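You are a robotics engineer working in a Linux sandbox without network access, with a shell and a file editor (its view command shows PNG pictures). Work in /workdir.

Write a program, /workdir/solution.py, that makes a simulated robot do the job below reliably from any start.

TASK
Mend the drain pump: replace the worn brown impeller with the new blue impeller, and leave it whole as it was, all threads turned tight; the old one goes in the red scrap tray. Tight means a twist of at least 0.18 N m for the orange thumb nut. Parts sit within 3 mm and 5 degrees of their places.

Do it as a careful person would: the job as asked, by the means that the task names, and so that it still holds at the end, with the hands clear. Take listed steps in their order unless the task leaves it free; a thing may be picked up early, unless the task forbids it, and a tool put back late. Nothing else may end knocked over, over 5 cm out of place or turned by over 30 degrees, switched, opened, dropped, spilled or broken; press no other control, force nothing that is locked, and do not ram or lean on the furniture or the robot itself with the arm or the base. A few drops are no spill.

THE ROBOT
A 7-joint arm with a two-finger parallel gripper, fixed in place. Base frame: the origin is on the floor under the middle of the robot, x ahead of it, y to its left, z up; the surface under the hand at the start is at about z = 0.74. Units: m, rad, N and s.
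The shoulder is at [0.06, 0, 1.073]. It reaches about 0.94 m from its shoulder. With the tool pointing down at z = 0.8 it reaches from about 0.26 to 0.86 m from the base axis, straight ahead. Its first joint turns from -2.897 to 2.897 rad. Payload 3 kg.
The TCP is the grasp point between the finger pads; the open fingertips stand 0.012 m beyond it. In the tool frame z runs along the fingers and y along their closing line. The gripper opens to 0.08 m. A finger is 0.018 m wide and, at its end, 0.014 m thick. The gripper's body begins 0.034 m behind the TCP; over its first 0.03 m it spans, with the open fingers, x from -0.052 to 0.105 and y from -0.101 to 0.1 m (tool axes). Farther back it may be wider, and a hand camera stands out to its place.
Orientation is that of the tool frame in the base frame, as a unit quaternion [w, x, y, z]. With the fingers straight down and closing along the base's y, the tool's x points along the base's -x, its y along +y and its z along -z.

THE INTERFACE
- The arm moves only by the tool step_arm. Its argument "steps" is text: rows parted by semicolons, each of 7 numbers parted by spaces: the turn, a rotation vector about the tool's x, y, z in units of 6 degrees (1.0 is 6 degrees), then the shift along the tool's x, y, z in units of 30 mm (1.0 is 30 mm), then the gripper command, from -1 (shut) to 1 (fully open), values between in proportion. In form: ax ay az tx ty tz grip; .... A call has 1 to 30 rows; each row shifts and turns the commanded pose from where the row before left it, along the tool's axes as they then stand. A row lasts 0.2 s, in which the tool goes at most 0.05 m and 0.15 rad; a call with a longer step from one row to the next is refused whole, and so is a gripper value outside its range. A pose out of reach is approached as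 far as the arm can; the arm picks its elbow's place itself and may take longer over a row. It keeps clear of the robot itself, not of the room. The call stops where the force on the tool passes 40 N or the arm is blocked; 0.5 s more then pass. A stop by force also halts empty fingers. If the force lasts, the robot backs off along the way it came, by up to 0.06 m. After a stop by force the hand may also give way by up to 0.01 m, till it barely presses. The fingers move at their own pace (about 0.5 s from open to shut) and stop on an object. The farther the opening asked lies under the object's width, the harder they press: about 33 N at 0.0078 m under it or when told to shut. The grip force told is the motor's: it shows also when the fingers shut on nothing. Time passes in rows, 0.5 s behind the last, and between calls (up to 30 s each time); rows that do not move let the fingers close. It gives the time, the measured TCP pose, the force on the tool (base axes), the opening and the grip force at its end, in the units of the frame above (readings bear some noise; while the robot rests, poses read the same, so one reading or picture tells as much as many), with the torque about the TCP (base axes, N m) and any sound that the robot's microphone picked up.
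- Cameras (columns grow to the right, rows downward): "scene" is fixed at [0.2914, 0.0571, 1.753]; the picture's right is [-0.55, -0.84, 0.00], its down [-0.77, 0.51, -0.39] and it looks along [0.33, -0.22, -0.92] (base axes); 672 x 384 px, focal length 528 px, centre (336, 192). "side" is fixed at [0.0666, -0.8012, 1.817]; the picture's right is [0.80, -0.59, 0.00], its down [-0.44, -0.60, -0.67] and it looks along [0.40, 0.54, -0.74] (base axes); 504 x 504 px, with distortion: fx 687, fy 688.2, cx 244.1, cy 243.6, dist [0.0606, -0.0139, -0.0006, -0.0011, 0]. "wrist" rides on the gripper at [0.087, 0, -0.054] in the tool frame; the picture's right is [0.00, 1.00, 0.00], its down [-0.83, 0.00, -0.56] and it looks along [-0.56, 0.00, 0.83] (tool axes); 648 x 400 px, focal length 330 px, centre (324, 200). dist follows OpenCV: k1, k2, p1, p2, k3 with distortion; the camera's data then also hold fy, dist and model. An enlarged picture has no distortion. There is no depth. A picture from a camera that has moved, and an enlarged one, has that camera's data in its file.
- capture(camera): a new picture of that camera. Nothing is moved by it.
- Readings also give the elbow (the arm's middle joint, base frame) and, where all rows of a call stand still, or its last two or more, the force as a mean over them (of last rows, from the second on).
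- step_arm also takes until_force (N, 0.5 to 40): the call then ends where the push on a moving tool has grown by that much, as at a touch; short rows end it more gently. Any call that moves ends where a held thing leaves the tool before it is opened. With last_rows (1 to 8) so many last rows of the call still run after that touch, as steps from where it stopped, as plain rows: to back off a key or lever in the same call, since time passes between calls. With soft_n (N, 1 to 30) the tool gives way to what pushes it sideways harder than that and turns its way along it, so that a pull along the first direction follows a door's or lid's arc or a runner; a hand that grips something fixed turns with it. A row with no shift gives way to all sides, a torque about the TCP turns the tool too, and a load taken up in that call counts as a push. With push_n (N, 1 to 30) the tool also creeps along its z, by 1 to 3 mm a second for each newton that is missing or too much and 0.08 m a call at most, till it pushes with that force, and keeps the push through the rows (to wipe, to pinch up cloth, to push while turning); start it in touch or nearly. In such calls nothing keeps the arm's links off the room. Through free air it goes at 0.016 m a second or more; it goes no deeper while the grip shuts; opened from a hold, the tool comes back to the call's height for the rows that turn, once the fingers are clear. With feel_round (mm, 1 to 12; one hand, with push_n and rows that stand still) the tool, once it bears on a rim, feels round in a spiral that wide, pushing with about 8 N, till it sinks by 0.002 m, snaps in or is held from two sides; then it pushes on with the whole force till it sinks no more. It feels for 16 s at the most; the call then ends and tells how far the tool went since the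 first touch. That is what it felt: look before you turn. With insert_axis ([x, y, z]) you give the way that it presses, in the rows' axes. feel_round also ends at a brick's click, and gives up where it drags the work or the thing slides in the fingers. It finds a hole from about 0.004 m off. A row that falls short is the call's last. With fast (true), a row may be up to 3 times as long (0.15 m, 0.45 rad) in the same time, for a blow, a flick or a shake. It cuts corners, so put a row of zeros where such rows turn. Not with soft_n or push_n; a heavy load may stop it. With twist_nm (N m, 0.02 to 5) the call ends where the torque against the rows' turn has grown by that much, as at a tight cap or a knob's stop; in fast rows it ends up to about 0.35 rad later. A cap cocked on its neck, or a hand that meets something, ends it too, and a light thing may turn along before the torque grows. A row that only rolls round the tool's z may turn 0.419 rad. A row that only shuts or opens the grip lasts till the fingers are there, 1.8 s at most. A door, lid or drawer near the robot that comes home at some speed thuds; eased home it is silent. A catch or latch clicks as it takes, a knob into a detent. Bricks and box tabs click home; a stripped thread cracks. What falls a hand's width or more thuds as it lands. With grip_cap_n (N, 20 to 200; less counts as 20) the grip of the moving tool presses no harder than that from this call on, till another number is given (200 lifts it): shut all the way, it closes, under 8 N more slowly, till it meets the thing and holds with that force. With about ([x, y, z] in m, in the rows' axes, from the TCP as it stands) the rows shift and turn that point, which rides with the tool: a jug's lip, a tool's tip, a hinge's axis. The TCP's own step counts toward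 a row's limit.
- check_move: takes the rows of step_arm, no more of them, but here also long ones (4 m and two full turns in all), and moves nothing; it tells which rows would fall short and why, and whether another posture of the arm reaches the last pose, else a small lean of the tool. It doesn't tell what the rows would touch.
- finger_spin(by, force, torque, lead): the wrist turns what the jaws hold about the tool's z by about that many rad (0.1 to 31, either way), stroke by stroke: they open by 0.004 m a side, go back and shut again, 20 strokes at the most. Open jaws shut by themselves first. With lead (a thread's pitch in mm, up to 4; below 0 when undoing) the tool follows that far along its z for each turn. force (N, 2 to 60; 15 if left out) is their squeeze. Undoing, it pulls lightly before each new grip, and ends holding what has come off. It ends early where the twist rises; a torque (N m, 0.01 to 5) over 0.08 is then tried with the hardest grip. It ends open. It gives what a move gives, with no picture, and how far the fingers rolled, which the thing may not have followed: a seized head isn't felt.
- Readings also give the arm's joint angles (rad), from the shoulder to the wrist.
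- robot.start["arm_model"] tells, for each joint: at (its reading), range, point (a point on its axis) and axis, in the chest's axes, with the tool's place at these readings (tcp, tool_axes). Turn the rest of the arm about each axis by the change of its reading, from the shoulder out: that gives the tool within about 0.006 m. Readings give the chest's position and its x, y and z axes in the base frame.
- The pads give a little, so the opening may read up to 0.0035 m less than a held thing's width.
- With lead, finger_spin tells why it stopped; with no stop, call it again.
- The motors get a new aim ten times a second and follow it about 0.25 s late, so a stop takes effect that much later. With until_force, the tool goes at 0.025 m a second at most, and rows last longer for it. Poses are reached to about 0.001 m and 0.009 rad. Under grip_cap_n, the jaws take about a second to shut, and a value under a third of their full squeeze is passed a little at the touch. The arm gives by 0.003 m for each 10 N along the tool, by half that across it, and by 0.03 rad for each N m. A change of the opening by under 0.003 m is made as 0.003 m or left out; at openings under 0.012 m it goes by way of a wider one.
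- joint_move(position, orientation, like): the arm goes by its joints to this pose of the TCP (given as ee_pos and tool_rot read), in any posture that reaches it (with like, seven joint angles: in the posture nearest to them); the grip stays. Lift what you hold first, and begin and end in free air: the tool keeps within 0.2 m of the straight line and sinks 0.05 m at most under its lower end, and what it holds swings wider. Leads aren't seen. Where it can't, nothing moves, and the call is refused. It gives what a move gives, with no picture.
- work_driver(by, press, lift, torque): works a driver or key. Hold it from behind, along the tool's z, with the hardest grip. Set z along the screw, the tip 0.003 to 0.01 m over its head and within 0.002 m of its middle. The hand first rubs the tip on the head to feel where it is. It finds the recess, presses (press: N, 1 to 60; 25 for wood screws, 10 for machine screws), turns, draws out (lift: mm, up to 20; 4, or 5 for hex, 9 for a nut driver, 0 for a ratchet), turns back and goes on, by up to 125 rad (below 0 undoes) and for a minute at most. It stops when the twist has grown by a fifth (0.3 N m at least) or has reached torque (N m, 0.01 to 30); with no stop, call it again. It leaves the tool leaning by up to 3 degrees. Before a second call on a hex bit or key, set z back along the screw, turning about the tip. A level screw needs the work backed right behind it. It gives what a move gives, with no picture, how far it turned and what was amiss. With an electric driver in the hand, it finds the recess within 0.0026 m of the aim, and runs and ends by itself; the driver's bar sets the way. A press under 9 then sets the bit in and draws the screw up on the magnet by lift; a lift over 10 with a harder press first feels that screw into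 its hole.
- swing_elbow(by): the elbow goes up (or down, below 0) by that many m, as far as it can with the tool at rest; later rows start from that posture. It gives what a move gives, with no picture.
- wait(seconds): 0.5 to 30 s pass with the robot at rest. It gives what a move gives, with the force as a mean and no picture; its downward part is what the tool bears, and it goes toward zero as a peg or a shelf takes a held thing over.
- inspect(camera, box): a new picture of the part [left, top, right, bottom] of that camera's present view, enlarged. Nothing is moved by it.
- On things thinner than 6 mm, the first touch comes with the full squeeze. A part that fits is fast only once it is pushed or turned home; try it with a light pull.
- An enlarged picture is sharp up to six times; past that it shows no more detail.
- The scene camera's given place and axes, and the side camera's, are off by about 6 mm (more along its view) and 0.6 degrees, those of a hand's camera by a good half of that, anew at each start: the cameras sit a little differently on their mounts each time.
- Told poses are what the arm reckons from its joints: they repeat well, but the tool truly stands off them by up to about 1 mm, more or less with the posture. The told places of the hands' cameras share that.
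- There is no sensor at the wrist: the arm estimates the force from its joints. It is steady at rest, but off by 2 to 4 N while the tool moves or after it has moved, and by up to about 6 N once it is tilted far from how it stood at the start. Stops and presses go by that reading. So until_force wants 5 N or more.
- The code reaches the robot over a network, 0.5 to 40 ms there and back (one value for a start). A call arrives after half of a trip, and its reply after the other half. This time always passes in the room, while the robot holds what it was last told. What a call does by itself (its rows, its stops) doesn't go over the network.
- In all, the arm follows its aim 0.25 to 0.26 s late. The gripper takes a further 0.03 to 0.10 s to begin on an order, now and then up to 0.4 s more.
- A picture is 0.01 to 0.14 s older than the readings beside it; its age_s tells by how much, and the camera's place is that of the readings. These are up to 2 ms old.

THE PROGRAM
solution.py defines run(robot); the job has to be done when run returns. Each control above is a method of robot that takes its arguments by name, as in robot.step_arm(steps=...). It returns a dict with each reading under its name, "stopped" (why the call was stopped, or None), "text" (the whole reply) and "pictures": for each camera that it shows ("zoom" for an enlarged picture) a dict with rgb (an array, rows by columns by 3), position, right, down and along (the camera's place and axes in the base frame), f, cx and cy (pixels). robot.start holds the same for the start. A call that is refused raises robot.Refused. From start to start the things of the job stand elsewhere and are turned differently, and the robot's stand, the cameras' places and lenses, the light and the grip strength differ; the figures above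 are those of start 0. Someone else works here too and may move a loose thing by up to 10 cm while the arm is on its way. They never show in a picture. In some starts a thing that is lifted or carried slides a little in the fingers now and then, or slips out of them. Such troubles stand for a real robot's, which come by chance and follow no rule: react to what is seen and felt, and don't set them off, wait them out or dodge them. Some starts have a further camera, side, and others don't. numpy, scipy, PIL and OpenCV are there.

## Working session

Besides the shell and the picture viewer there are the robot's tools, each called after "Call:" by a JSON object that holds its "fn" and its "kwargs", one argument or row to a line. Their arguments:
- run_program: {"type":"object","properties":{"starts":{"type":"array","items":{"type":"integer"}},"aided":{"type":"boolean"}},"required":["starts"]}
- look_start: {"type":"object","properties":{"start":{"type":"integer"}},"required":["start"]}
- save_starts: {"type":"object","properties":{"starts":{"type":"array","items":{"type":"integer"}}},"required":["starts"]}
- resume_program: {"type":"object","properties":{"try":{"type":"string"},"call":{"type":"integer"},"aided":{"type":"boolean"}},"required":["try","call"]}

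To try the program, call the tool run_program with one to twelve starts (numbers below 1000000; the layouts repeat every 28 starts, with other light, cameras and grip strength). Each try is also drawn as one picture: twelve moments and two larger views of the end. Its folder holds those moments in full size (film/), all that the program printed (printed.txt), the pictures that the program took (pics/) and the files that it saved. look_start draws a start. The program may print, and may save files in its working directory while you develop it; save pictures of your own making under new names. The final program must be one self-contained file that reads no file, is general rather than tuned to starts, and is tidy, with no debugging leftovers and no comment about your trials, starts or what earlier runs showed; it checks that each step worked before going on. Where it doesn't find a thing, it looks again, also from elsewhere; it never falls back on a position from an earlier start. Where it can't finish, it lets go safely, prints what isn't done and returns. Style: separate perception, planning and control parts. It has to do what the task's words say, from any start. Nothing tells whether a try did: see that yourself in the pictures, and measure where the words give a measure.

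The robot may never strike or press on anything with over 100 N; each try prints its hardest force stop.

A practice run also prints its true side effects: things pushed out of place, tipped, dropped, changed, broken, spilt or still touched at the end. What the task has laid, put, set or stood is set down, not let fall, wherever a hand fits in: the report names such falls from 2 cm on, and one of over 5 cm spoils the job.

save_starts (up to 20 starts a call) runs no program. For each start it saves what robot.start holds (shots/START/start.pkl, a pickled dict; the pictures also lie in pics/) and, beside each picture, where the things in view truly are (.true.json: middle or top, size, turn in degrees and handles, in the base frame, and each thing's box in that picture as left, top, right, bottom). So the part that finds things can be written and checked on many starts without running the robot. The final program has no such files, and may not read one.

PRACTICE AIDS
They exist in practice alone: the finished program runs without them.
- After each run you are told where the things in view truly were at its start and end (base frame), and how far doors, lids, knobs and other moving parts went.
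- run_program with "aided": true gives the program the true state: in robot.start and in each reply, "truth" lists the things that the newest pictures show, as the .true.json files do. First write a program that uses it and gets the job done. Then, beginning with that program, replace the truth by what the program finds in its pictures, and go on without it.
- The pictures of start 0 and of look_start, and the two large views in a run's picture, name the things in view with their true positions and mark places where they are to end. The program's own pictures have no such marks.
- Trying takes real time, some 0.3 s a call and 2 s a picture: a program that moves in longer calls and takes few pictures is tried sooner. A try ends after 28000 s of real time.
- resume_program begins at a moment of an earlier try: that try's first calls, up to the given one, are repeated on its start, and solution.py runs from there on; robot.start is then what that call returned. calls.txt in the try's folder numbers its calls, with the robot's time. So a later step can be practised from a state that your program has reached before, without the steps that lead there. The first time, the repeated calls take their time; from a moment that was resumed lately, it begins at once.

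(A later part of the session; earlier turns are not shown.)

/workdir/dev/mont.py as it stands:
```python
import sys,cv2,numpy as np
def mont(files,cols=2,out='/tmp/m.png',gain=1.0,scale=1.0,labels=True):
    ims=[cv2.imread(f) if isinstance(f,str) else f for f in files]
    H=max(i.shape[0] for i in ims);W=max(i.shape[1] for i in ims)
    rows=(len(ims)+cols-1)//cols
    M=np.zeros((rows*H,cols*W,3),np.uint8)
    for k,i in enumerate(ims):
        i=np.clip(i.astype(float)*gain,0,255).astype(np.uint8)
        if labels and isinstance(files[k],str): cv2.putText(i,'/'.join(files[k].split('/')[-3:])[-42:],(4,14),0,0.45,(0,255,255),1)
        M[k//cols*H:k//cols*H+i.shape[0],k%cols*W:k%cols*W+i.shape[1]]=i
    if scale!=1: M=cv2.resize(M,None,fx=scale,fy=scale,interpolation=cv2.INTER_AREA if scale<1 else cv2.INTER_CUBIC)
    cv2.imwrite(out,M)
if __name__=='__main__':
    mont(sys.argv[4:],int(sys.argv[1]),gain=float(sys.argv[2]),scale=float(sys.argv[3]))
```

```bash
cd /workdir && cat src/f_job.py; cat dev/trace.py
```

```text
# =============================================================================
# The job
# =============================================================================

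TIGHT = 0.27                # twist to be read; the task asks for 0.18, and the reading is rough
TIGHTENING_GRIP = 35        # at this force the pads slip on a nut before its thread can come to harm
RUNNING_SQUEEZE = 0.021     # opening asked for on a nut that turns freely
HOME = 1.6 * MM             # a part that is seen no higher than this above its seat is down
LEAD = THREAD_PITCH * STROKE / (2 * np.pi)


class Repair:
    """The steps of the job. Each checks its result, and can be begun again after a Setback."""

    def __init__(self, robot):
        self.robot, self.work, self.bench = robot, Work(), None
        self.arm = Arm(robot)
        self.eyes = Eyes(robot, self.arm)

    # ---- looking -------------------------------------------------------------

    def search(self, what, near, spot):
        """Look from one lookout after another until spot(view) gives something."""
        for hand in lookouts(near):
            self.arm.travel(hand)
            found = spot(self.eyes.look())
            if found is not None:
                return found
        raise Setback(f"the {what} was not found")

    def find_pump(self, near):
        work = self.work
        nuts = [nut for nut in work.nuts if nut.fitted]
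        work.pump = self.search("pump", near, lambda view: spot_pump(view, work.pump_model(), nuts)).frame

    def check_pump(self, view):
        if not see_pump(self.work, view):
            self.find_pump(origin(self.work.pump))
            raise Setback("the pump was not where it had been")

    def look_at(self, item):
        return self.eyes.look(origin(item.frame) + 0.01 * UP, item.part.radius + 0.03)

    def spot_item(self, view, item, near):
        """An item anywhere in a picture: patches of its colour are enlarged and tried one by one."""
        for point in candidates(self.work, view, item, near):
            close = self.eyes.look(point, item.part.radius + 0.03)
            fit = on_support(close, item.part, pose(at_height(point, TABLE)), 0.015, self.work.surroundings(item))
            if fit.good and fit.edges > 0.7:
                return fit.frame
        return None

    def look_at_seat(self, item, yaw):
        """Whether an item is on its seat, seen from above it."""
        self.arm.hover(hand_pose(origin(self.work.seat(item)), yaw))
        view = self.eyes.look(origin(self.work.pump) + 0.09 * UP, 0.09)
        self.check_pump(view)
        return see_seated(self.work, view, item)

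    def check_seated(self, item, yaw):
        if not self.look_at_seat(item, yaw):
            self.work.lose(item, origin(self.work.seat(item)))
            raise Setback(f"the {item.name} is not on its seat")

    def locate(self, item):
        """Find an item if it is missing: on its seat if it was lost close by, or else anywhere round."""
        work = self.work
        if item.fitted or item.frame is not None:
            return
        near = origin(work.pump) if item.near is None else item.near
        if item.near is not None and flat_distance(near, origin(work.seat(item))) < 0.04:
            if self.look_at_seat(item, yaw_between_studs(work.pump)):
                return
        item.frame = self.search(item.name, near, lambda view: self.spot_item(view, item, near))

    def find_tray(self):
        work, tray = self.work, None
        near = origin(work.pump if work.tray is None else work.tray)
        if work.tray is not None:
            self.arm.travel(facing(near, height=CRUISE + 0.06))
            tray = scrap_tray(self.eyes.look())
        work.tray = self.search("scrap tray", near, scrap_tray) if tray is None else tray

    def calibrate_camera(self):
        work, views = self.work, []
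        self.eyes.wood = wood_colour(self.eyes.look(), origin(work.pump))
        for hand in calibration_poses(work.pump):
            self.arm.travel(hand)
            views.append(self.eyes.look(origin(work.pump) + 0.1 * UP, 0.08))
        correction, pump = calibrate(views, work.pump_model(), work.pump)
        if not all(judge(view, work.pump_model(), pump, []).edges > 0.7 for view in views):
            raise Setback("the views of the pump do not agree")
        self.eyes.correction, work.pump = correction, pump

    def map_table(self):
        work = self.work
        self.bench = Bench(origin(work.pump))
        middle = origin(work.pump) - 0.08 * ray(heading(origin(work.pump)))
        for turn_by in (2.9, 1.5, 0, -1.5):
            self.arm.travel(within_reach(hand_pose(at_height(middle, LOOKOUT), heading(middle) + turn_by)))
            view = self.eyes.look()
            self.bench.add(view)
            if work.tray is None:
                work.tray = scrap_tray(view)
            if work.spare.frame is None:
                work.spare.frame = self.spot_item(view, work.spare, origin(work.pump))

    def survey(self):
        scene = View(self.arm.call(self.robot.capture, camera="scene")["pictures"]["scene"])
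        hint = spot_pump(scene, self.work.pump_model(), self.work.nuts)
        self.find_pump(origin(hint.frame) if hint else scene.ground(scene.centre, TABLE))
        self.calibrate_camera()
        self.map_table()

    # ---- taking hold ---------------------------------------------------------

    def straddle(self, hand, opening):
        """Bring the open fingers down to a pose."""
        self.arm.open(opening)
        above = shifted(hand, 0.028 * UP)
        self.arm.move(above, step=0.03)
        self.arm.move(above)
        if self.arm.lower(hand, 8) > 2 * MM:
            raise Setback("the fingers met something on their way down")

    def reach_fitted(self, item, yaw):
        """Put the open fingers round an item on the pump."""
        work, part = self.work, item.part
        self.check_seated(item, yaw)
        self.straddle(hand_pose(origin(item.frame) + part.grip * UP, yaw), part.opening)
        if not see_between_fingers(work, self.eyes.look(), item):
            raise Setback(f"the {item.name} is not between the fingers")
        self.arm.settle(hand_pose(origin(item.frame) + part.grip * UP, yaw))

    def reach_loose(self, item):
        """Put the open fingers round an item on the table."""
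        work, part = self.work, item.part
        opening = max(part.opening, 0.04)
        hand = self.bench.clearest(grips_of(item), opening, work.surroundings(item))
        if hand is None:
            work.lose(item, origin(item.frame))
            raise Setback(f"there is no way to take the {item.name}")
        hold = inverse(item.frame) @ hand

        def on_item():
            yaw = yaw_of(item.frame @ hold if part is COVER else hand)
            return hand_pose(apply(item.frame, part.grip * UP), yaw, lean_of(hand))

        self.arm.hover(hand)
        if not see_loose(work, self.look_at(item), item, 0.015):
            work.lose(item, origin(item.frame))
            raise Setback(f"the {item.name} is not where it was")
        self.straddle(on_item(), opening)
        if not see_loose(work, self.eyes.look(), item, 0.005):
            raise Setback(f"the {item.name} is not between the fingers")
        self.arm.settle(on_item())

    def take(self, item):
        self.arm.grasp(item.part)
        item.grip = inverse(self.arm.pose) @ item.frame
        self.work.held, item.fitted = item, False

    def draw_off(self, item):
        """Take an item and lift it gently off the pump."""
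        self.take(item)
        start = self.arm.pose
        if self.arm.move(shifted(start, 0.008 * UP), step=0.002, until_force=7):
            self.arm.move(start)
            self.arm.open(item.part.opening)
            self.work.held, item.fitted = None, True
            raise Setback(f"the {item.name} does not come off")
        self.arm.move(shifted(start, 0.028 * UP), step=0.01)

    def hold(self, item):
        """Have an item in the fingers, above the pump's height."""
        work = self.work
        self.locate(item)
        if item.fitted:
            if item.part is NUT:
                self.unscrew(item)
            else:
                self.reach_fitted(item, yaw_between_studs(work.pump))
            self.draw_off(item)
        elif work.held is not item:
            self.reach_loose(item)
            self.take(item)
            self.arm.move(shifted(self.arm.pose, 0.015 * UP), step=0.008)
        self.arm.rise()

    # ---- putting down --------------------------------------------------------

    def release(self):
        item, self.work.held = self.work.held, None
        self.arm.open(item.part.opening)
        self.arm.move(shifted(self.arm.pose, 0.03 * UP), step=0.015)

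    def set_down(self, place, ground):
        """Stand the held item on a place that shows the colour of the ground."""
        work, arm, item = self.work, self.arm, self.work.held
        see_load(work, self.eyes.look())
        hand = self.bench.clearest(settings_of(item, place), item.part.opening, work.surroundings(item))
        if hand is None:
            self.bench.strike_out(place, 0.01)
            raise Setback(f"there is no room to set the {item.name} down")
        goal = origin(hand @ item.grip)
        arm.hover(hand)
        view = self.eyes.look()
        seen = see_load(work, view)
        blockers = work.load_solids(view.hand) + work.surroundings(item)
        if ground_share(view, place, item.part.radius + 0.006, ground, blockers) < 0.8:
            self.bench.strike_out(place, item.part.radius)
            raise Setback(f"the place for the {item.name} is taken")
        hand = shifted(hand, goal - origin(hand @ item.grip))
        arm.move(shifted(hand, (0.018 if seen else 0.05) * UP), step=0.03)
        if arm.lower(hand, 5, slack=0.003) > 0.012 and seen:
            self.bench.strike_out(place, item.part.radius)
            raise Setback(f"the {item.name} met something on its way down")
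        standing = arm.pose @ item.grip
        item.frame = pose(at_height(origin(standing), place[2])) @ spin(bearing(standing[:3, 0]))
        self.release()
        arm.rise(arm.height + 0.05)
        if not see_loose(work, self.look_at(item), item, 0.012):
            work.lose(item, place)
            raise Setback(f"the {item.name} does not stand where it was put")

    def park(self, item):
        self.hold(item)
        place = self.bench.parking(item.part, self.work.pump, self.work.loose())
        if place is None:
            raise Setback(f"there is no free place for the {item.name}")
        self.set_down(place, "wood")

    def scrap(self, item):
        self.hold(item)
        self.find_tray()
        self.set_down(place_in_tray(self.work.tray), "red")
        if not self.work.in_tray(item):
            raise Setback(f"the {item.name} is not in the scrap tray")

    def check_scrap(self, item):
        if self.work.held is None and item.frame is not None:
            self.find_tray()
            if not see_loose(self.work, self.look_at(item), item, 0.015):
                self.work.lose(item, origin(self.work.tray))
        self.locate(item)
        if self.work.held or not self.work.in_tray(item):
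            self.scrap(item)

    # ---- fitting -------------------------------------------------------------

    def insert(self, item):
        """Put an item on its seat; a nut as far as it goes without turning."""
        work, arm, part = self.work, self.arm, item.part
        self.hold(item)
        seat = origin(work.seat(item))
        yaw = yaw_facing_in(work.pump, seat) if part is NUT else yaw_between_studs(work.pump)
        arm.hover(hand_pose(seat, yaw))
        for height in (part.entry + 0.012, part.entry + 0.003, part.entry + 0.003):
            view = self.eyes.look()
            if not see_load(work, view) or not sits_well(item):
                self.park(item)
                raise Setback(f"the {item.name} had slid in the fingers")
            self.check_pump(view)
            ready = hand_over_seat(work.seat(item), item, yaw, height)
            arm.settle(ready)
        rest = THREAD_LENGTH if part is NUT else 0.0
        if arm.lower(hand_over_seat(work.seat(item), item, yaw, part.seat + rest), 5, slack=0.002) > 1.5 * MM:
            arm.move(ready, step=0.01)
            raise Setback(f"the {item.name} did not go down on its seat")
        item.fitted, item.height = True, rest
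        self.release()

    def fit(self, item):
        self.locate(item)
        if not item.fitted or item.height > HOME:
            self.insert(item)
        self.check_seated(item, yaw_between_studs(self.work.pump))
        if item.height > HOME:
            raise Setback(f"the {item.name} stands too high")

    # ---- nuts ----------------------------------------------------------------

    def reach_nut(self, nut):
        """Put the open fingers round a nut on its stud; returns the yaw at the middle of a stroke."""
        yaw = yaw_for_turning(self.work.pump, origin(self.work.seat(nut)))
        self.reach_fitted(nut, yaw)
        return yaw

    def stroke(self, yaw, way, lead=LEAD, squeeze=RUNNING_SQUEEZE):
        """Take a new grip and turn a nut down (way 1) or up (-1); returns whether it got tight."""
        self.arm.regrip(yaw + way * STROKE / 2, squeeze, TIGHTENING_GRIP if way > 0 else 200)
        limit = {"twist_nm": 0.32} if way > 0 else {}
        return self.arm.send(self.arm.roll_rows(way * STROKE, way * lead), **limit)

    def follow_nut(self, nut, yaw):
        """See between the fingers how high a nut has got, and bring the hand level with it."""
        work, arm = self.work, self.arm
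        arm.send(arm.roll_back(yaw))
        work.pump = shifted(work.pump, at_height(origin(arm.pose) - origin(work.seat(nut)), 0))
        if not see_seated(work, self.eyes.look(), nut):
            raise Setback("the nut is not between the fingers")
        arm.settle(hand_pose(origin(nut.frame) + NUT.grip * UP, yaw))

    def unscrew(self, nut):
        yaw = self.reach_nut(nut)
        for _ in range(4):
            if nut.height > THREAD_LENGTH - 0.8 * MM:
                break
            for count in range(int(np.ceil((THREAD_LENGTH - nut.height) / LEAD))):
                self.stroke(yaw, -1, squeeze=NUT.squeeze if count < 2 else RUNNING_SQUEEZE)
            self.follow_nut(nut, yaw)
        else:
            raise Setback("the nut does not come up its thread")
        for _ in range(5):
            self.stroke(yaw, -1, lead=0.0)
        self.follow_nut(nut, yaw)

    def run_down(self, nut, yaw):
        for _ in range(5):
            if nut.height < MM:
                return
            for _ in range(int((nut.height - 0.3 * MM) / LEAD)):
                if self.stroke(yaw, 1):
                    break
            self.follow_nut(nut, yaw)
        raise Setback("the nut does not run down its thread")

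    def holds_twist(self, yaw):
        """Measure the twist on a nut in small steps, against the readings of the same roll in the air."""
        arm = self.arm
        arm.send(arm.roll_back(yaw + STROKE / 2))
        idle = np.mean([arm.twist_after(STROKE / 12) for _ in range(12)])
        arm.regrip(yaw + STROKE / 2, NUT.squeeze, TIGHTENING_GRIP)
        twists = []
        while len(twists) < 32:
            twists.append(arm.twist_after(STROKE / 32) - idle)
            if len(twists) >= 3 and np.mean(twists[-3:]) > TIGHT:
                return True
        return False

    def tighten(self, yaw):
        for _ in range(3):
            for _ in range(4):
                if self.stroke(yaw, 1, lead=LEAD / 2, squeeze=NUT.squeeze):
                    break
            if self.holds_twist(yaw):
                return
        raise Setback("the nut does not get tight")

    def fasten(self, nut):
        self.locate(nut)
        if not nut.fitted:
            self.insert(nut)
        yaw = self.reach_nut(nut)
        self.run_down(nut, yaw)
        self.tighten(yaw)
        self.arm.send(self.arm.roll_back(yaw))
        self.check_seated(nut, yaw)
        if nut.height > HOME:
            raise Setback("the nut was tight before it was down")

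    # ---- the whole -----------------------------------------------------------

    def steps(self):
        work = self.work
        yield "find the pump", self.survey, ()
        for number, nut in enumerate(work.nuts, 1):
            yield f"take off nut {number}", self.park, (nut,)
        yield "take off the cover", self.park, (work.cover,)
        yield "take out the seal ring", self.park, (work.ring,)
        yield "put the worn impeller in the scrap tray", self.scrap, (work.worn,)
        yield "fit the new impeller", self.fit, (work.spare,)
        yield "fit the seal ring", self.fit, (work.ring,)
        yield "fit the cover", self.fit, (work.cover,)
        for number, nut in enumerate(work.nuts, 1):
            yield f"tighten nut {number}", self.fasten, (nut,)
        yield "see that the worn impeller still lies in the scrap tray", self.check_scrap, (work.worn,)

    def back_off(self):
        """Note a load that is gone, let go of all but a load, and lift the hand."""
        work, arm = self.work, self.arm
        if work.held and not arm.holding:
            work.lose(work.held, origin(arm.pose))
        if not work.held:
            arm.open(max(arm.asked, arm.gap + 0.008 * arm.holding))
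        arm.rise()

    def persist(self, step, arguments=(), tries=8):
        """Do a step, beginning it again after a setback; returns the last setback if it never worked."""
        trouble = None
        for _ in range(tries):
            try:
                if trouble:
                    self.back_off()
                step(*arguments)
                return None
            except Setback as setback:
                trouble = setback
        return trouble

    def withdraw(self):
        """Set down what is still held and lift the hand clear."""
        self.persist(self.back_off, tries=2)
        if self.work.held:
            self.persist(self.park, (self.work.held,), tries=3)
        self.persist(self.back_off, tries=2)
        self.persist(self.arm.rise, (CRUISE + 0.05,), tries=2)


def run(robot):
    repair = Repair(robot)
    steps = list(repair.steps())
    for index, (_, step, arguments) in enumerate(steps):
        trouble = repair.persist(step, arguments)
        if trouble:
            repair.withdraw()
            print(f"Stopped: {trouble}. Not done: " + "; ".join(name for name, _, _ in steps[index:]) + ".")
            return
    repair.withdraw()
    print("The impeller is replaced, the nuts are tight and the worn impeller is in the scrap tray.")


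# ---- development tracing (not part of the final program) ----
import pickle as _pk, time as _tm, traceback as _tb
_log = open('log.txt', 'w'); _S = dict(n=0, t=0.0, truth=[], views=[], depth=0, call=0)
def _p(*a):
    _log.write('%6.1f c%d ' % (_S['t'], _S['call']) + ' '.join(str(x) for x in a) + '\n'); _log.flush()
def _f(F):
    return '[%.1f %.1f %.1f y%.1f t%.1f]' % (*(origin(F) * 1000), np.degrees(bearing(F[:3, 0])), np.degrees(tilt_of(F)))
class _Robot:
    def __init__(s, r): s.r = r; s.start = r.start; s.Refused = r.Refused
    def __getattr__(s, name):
        def call(**k):
            out = getattr(s.r, name)(**k); _S['call'] += 1; _S['t'] = out.get('t', _S['t'])
            if _S['call'] == 1: _p('KEYS', list(out))
            if name in ('step_arm', 'swing_elbow'):
                snd = [l for l in out['text'].split('\n') if 'heard' in l.lower() or 'short' in l]
                aside = np.cross(ray(heading(np.array(out['ee_pos']))), np.subtract(out['elbow'], SHOULDER))[2]
                _p('    arm', k['steps'].count(';') + 1 if 'steps' in k else name, {a: b for a, b in k.items() if a != 'steps'} or '', out['ee_pos'], 'F', out['ft_force'], 'Mz', out['moment'][2], 'gap', out['finger_gap'], out['grip_force'], 'q7', out['joint angles'][6], 'el %.2f' % aside, 'STOP ' + out['stopped'][:70] if out['stopped'] else '', *snd)
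            if out.get('truth'): _S['truth'] = out['truth']
            return out
        return call
_look = Eyes.look
def _look2(self, *a):
    v = _look(self, *a); v.n = _S['call']; w = _S['job'].work
    _S['views'].append(dict(n=v.n, told=v.told, frame=v.frame, f=v.focal, centre=v.centre, wood=v.wood, hand=self.arm.pose, gap=self.arm.gap, truth=_S['truth'], fits=[], pump=w.pump, tray=w.tray, items=[(i.part.name, i.seat, i.fitted, i.frame, i.grip if i is w.held else None, i.height) for i in w.items]))
    cv2.imwrite('v%d.jpg' % v.n, v.rgb[:, :, ::-1].astype(np.uint8), [cv2.IMWRITE_JPEG_QUALITY, 97, cv2.IMWRITE_JPEG_SAMPLING_FACTOR, cv2.IMWRITE_JPEG_SAMPLING_FACTOR_444])
    _p('   look', v.n, 'f%.0f' % v.focal); return v
Eyes.look = _look2
def _wrapfit(name):
    g = globals()[name]
    def h(view, model, *a, **k):
        t = _tm.process_time(); r = g(view, model, *a, **k)
        what = model.name if isinstance(model, Part) else len(model)
        _p('   ', name, what, 'none' if r is None else '%s e%.2f c%.2f' % (_f(r.frame), r.edges, r.colour), '%.1fs' % (_tm.process_time() - t))
        if r is not None and _S['views']: _S['views'][-1]['fits'].append((name, what, r.frame))
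        return r
    globals()[name] = h
for _n in ('spot_pump', 'track', 'on_support', 'on_seat', 'in_fingers', 'in_any_pose'):
    if _n in globals(): _wrapfit(_n)
def _truth(item):
    key = {'thumb nut': 'nut', 'cover': 'cover', 'seal ring': 'seal', 'worn impeller': 'brown', 'new impeller': 'blue imp', 'pump': 'pump body'}[item]
    return [(t['centre'], t['yaw'], t['tilt']) for t in _S['truth'] if key in t['name'] and 'centre' in t]
def _wrapsee(name):
    g = globals()[name]
    def h(work, view, *a):
        before = a[0].frame if name == 'see_between_fingers' else None
        r = g(work, view, *a); item = a[0] if a else work.held
        if name == 'see_load':
            G = item.grip; _p('   LOAD', item.name, r, np.round(apply(G, item.part.grip * UP) * 1000, 2), 'tilt', np.round(np.degrees(G[:2, 2]), 1), _truth(item.name) if item.part is not NUT else '')
        if name == 'see_pump': _p('   PUMP', r, _f(work.pump), _truth('pump'))
        if name == 'see_seated': _p('   SEAT', item.name, r, round(item.height * 1000, 2), _truth(item.name))
        if name == 'see_between_fingers':
            f = judge(view, item.part.solids, item.frame, work.surroundings(item)); _p('   BETWEEN', item.name, r, np.round((origin(item.frame) - origin(before)) * 1000, 2), 'e%.2f c%.2f' % (f.edges, f.colour))
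        return r
    globals()[name] = h
for _n in ('see_load', 'see_pump', 'see_seated', 'see_between_fingers'): _wrapsee(_n)
def _wrapjob(name):
    g = getattr(Repair, name)
    def h(self, *a, **k):
        _S['job'] = self; w = self.work; item = next((x for x in a if isinstance(x, Item)), w.held)
        if name != 'locate' or not (item.fitted or item.frame is not None): _p('>', name, item.name if item else '')
        try: r = g(self, *a, **k)
        except Setback as e:
            if not hasattr(e, 'said'): e.said = 1; _p('!! SETBACK in', name, e, _truth(item.name) if item else '')
            raise
        if name == 'holds_twist': _p('TWIST', r)
        if name == 'survey':
            C = self.eyes.correction; _p('CAL', np.round(origin(C) * 1000, 2), np.round(np.degrees(rotvec_of(C[:3, :3])), 2), 'wood', np.round(self.eyes.wood, 2), 'pump', _f(w.pump), 'tray', None if w.tray is None else _f(w.tray), 'spare', None if w.spare.frame is None else _f(w.spare.frame))
            cv2.imwrite('bench.png', self.bench.bare.reshape(self.bench.shape)[::-1, ::-1].astype(np.uint8) * 255)
        return r
    setattr(Repair, name, h)
for _n in 'survey find_pump locate find_tray reach_fitted reach_loose take draw_off unscrew set_down park scrap insert fit run_down tighten holds_twist fasten check_scrap back_off withdraw'.split(): _wrapjob(_n)
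_run = run
def run(robot):
    try: _run(_Robot(robot))
    except Exception:
        _p('!! CRASH', _tb.format_exc()); raise
    finally:
        _pk.dump(_S['views'], open('views.pkl', 'wb')); _p('END cpu %.0f' % _tm.process_time())
```

```bash
cd /workdir && cat dev/vis.py; ls runs | tail -30; grep -n "SETBACK" runs/014_start1/log.txt | head -20
```

```text
import pickle,json,glob,sys,time
sys.path.insert(0,'/workdir/dev')
for _f in sorted(glob.glob('/workdir/src/[a-f]_*.py')): exec(compile(open(_f).read(),_f,'exec'))
from mont import mont
np.set_printoptions(precision=2,suppress=True,linewidth=200)
def load(f,C=np.eye(4),wood=USUAL_WOOD):
    p=pickle.load(open('/workdir/runs/'+f+'.pkl','rb')); v=View(p,C,wood); v.pic=p
    if 'rot' in p:
        q=p['rot']; v.hand=pose(p['ee'],Rotation.from_quat([*q[1:],q[0]]).as_matrix()); v.fingers=moved(finger_solids(p['gap']),v.hand)
    return v
def tru(v,name): return sorted([t for t in v.pic['truth'] if name in t['name'] and 'centre' in t],key=lambda t:np.linalg.norm(np.array(t['centre'])-v.pic['ee']))
def draw(view,solids,blockers=(),k=1,gain=1.4,im=None,col=(0,255,0)):
    if im is None: im=cv2.resize(np.clip(view.rgb[:,:,::-1]*gain,0,255).astype(np.uint8),None,fx=k,fy=k,interpolation=cv2.INTER_CUBIC)
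    if solids:
        P,_=outline(view,solids,list(blockers),0.002)
        for u in (view.project(P)+0.5)*k-0.5: cv2.circle(im,(int(u[0]*16),int(u[1]*16)),12,col,-1,cv2.LINE_AA,4)
    return im
def items0(): return [new_item(RING),new_item(COVER)]+[new_item(NUT,a) for a in STUD_ANGLES]
def model_of(items): return PUMP_BODY+[s for i in items for s in i.solids(i.seat)]

_VC={}
def views_of(run):
    if run not in _VC: _VC[run]={d['n']:d for d in pickle.load(open('/workdir/runs/%s/views.pkl'%run,'rb'))}
    return _VC[run]
def V(run,n):
    d=views_of(run)[n]; rgb=cv2.imread('/workdir/runs/%s/v%d.jpg'%(run,n))[:,:,::-1]
    T=d['told']; pic=dict(right=T[:3,0],down=T[:3,1],along=T[:3,2],position=T[:3,3],f=d['f'],cx=d['centre'][0]+.5,cy=d['centre'][1]+.5,rgb=rgb)
    v=View(pic,inverse(T)@d['frame'],d['wood']); v.d=d; v.hand=d['hand']; v.gap=d['gap']; v.fingers=moved(finger_solids(d['gap']),d['hand']); v.n=n
    return v
def crop(v,point,half,k,layers=(),gain=1.5):
    im=draw(v,None,k=k,gain=gain)
    for solids,col in layers: draw(v,solids,k=k,im=im,col=col)
    u=(v.project(point)+0.5)*k
    return cv2.getRectSubPix(im,(int(2*half*k),int(2*half*k)),(float(u[0]),float(u[1])))
def sheet(ims,cols,path='/tmp/m.png'):
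    h=max(i.shape[0] for i in ims); w=max(i.shape[1] for i in ims); rows=(len(ims)+cols-1)//cols
    out=np.zeros((h*rows,w*cols,3),np.uint8)
    for j,i in enumerate(ims): out[j//cols*h:j//cols*h+i.shape[0],j%cols*w:j%cols*w+i.shape[1]]=i
    cv2.imwrite(path,out)
def label(im,t): cv2.putText(im,str(t),(4,16),0,0.5,(0,255,255),1,cv2.LINE_AA); return im
011_start6
011_start7
011_start8
011_start9
012_start0
012_start1
012_start14
012_start18
012_start19
012_start2
012_start23
012_start25
012_start3
012_start5
012_start8
012_start9
013_start0
013_start2
014_start0
014_start1
014_start13
014_start14
014_start18
014_start19
014_start23
014_start25
014_start3
014_start6
014_start8
014_start9
615: 694.6 c450 !! SETBACK in insert the seal ring did not go down on its seat [([0.351, 0.607, 0.829], -20.0, 0)]
652: 714.6 c471 !! SETBACK in insert the seal ring did not go down on its seat [([0.35, 0.607, 0.828], -21.0, 0)]
684: 729.0 c487 !! SETBACK in insert the seal ring did not go down on its seat [([0.351, 0.608, 0.827], -19.0, 1)]
722: 750.0 c509 !! SETBACK in insert the seal ring did not go down on its seat [([0.351, 0.606, 0.828], -19.0, 2)]
756: 766.3 c527 !! SETBACK in insert the seal ring did not go down on its seat [([0.351, 0.607, 0.827], -19.0, 2)]
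759: 767.4 c528 !! SETBACK in back_off the load slipped out of the fingers [([0.349, 0.609, 0.823], 1.0, 14)]
838: 794.7 c565 !! SETBACK in reach_loose there is no way to take the seal ring [([0.349, 0.609, 0.823], 1.0, 15)]
905: 824.2 c598 !! SETBACK in reach_loose there is no way to take the seal ring [([0.349, 0.609, 0.823], 1.0, 15)]
```

```bash
cd /workdir && tail -30 solution.py | head -40; grep -n "fit seal ring" runs/014_start*/log.txt | head -30
```

```text
    globals()[name] = h
for _n in ('see_load', 'see_pump', 'see_seated', 'see_between_fingers'): _wrapsee(_n)
def _wrapjob(name):
    g = getattr(Repair, name)
    def h(self, *a, **k):
        _S['job'] = self; w = self.work; item = next((x for x in a if isinstance(x, Item)), w.held)
        if name != 'locate' or not (item.fitted or item.frame is not None): _p('>', name, item.name if item else '')
        try: r = g(self, *a, **k)
        except Setback as e:
            if not hasattr(e, 'said'): e.said = 1; _p('!! SETBACK in', name, e, _truth(item.name) if item else '')
            raise
        if name == 'holds_twist': _p('TWIST', r)
        if name == 'survey':
            C = self.eyes.correction; _p('CAL', np.round(origin(C) * 1000, 2), np.round(np.degrees(rotvec_of(C[:3, :3])), 2), 'wood', np.round(self.eyes.wood, 2), 'pump', _f(w.pump), 'tray', None if w.tray is None else _f(w.tray), 'spare', None if w.spare.frame is None else _f(w.spare.frame))
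            cv2.imwrite('bench.png', self.bench.bare.reshape(self.bench.shape)[::-1, ::-1].astype(np.uint8) * 255)
        return r
    setattr(Repair, name, h)
for _n in 'survey find_pump locate find_tray reach_fitted reach_loose take draw_off unscrew set_down park scrap insert fit run_down tighten holds_twist fasten check_scrap back_off withdraw'.split(): _wrapjob(_n)
_run = run
def run(robot):
    try: _run(_Robot(robot))
    except Exception:
        _p('!! CRASH', _tb.format_exc()); raise
    finally:
        _pk.dump(_S['views'], open('views.pkl', 'wb')); _p('END cpu %.0f' % _tm.process_time())
_run2 = run
def run(robot):
    k = int(abs(robot.start['pictures']['scene']['position'][0]) * 1e4) % 3
    object.__setattr__(RING, 'squeeze', (0.050, 0.046, 0.042)[k]); _p('RINGSQ', RING.squeeze)
    _run2(robot)
runs/014_start0/log.txt:559: 652.3 c414 > fit seal ring
runs/014_start0/log.txt:617: 690.4 c450 > fit seal ring
runs/014_start0/log.txt:660: 709.0 c471 > fit seal ring
runs/014_start1/log.txt:558: 654.9 c413 > fit seal ring
runs/014_start1/log.txt:618: 695.7 c451 > fit seal ring
runs/014_start1/log.txt:655: 715.7 c472 > fit seal ring
runs/014_start1/log.txt:687: 730.1 c488 > fit seal ring
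runs/014_start1/log.txt:725: 751.3 c510 > fit seal ring
runs/014_start1/log.txt:763: 768.9 c530 > fit seal ring
runs/014_start1/log.txt:841: 795.8 c566 > fit seal ring
runs/014_start13/log.txt:563: 663.3 c418 > fit seal ring
runs/014_start13/log.txt:582: 674.9 c428 > fit seal ring
runs/014_start13/log.txt:593: 677.4 c432 > fit seal ring
runs/014_start13/log.txt:658: 717.9 c472 > fit seal ring
runs/014_start13/log.txt:704: 741.0 c496 > fit seal ring
runs/014_start13/log.txt:727: 752.8 c509 > fit seal ring
runs/014_start13/log.txt:787: 787.1 c545 > fit seal ring
runs/014_start13/log.txt:859: 814.7 c579 > fit seal ring
runs/014_start14/log.txt:560: 655.9 c415 > fit seal ring
runs/014_start14/log.txt:615: 691.2 c448 > fit seal ring
runs/014_start14/log.txt:649: 708.3 c466 > fit seal ring
runs/014_start14/log.txt:687: 729.6 c488 > fit seal ring
runs/014_start14/log.txt:722: 747.5 c507 > fit seal ring
runs/014_start14/log.txt:763: 769.3 c530 > fit seal ring
runs/014_start14/log.txt:798: 785.2 c548 > fit seal ring
runs/014_start18/log.txt:549: 644.8 c404 > fit seal ring
runs/014_start18/log.txt:604: 677.9 c437 > fit seal ring
runs/014_start18/log.txt:640: 696.6 c457 > fit seal ring
runs/014_start18/log.txt:676: 714.5 c477 > fit seal ring
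runs/014_start18/log.txt:711: 732.6 c496 > fit seal ring
```

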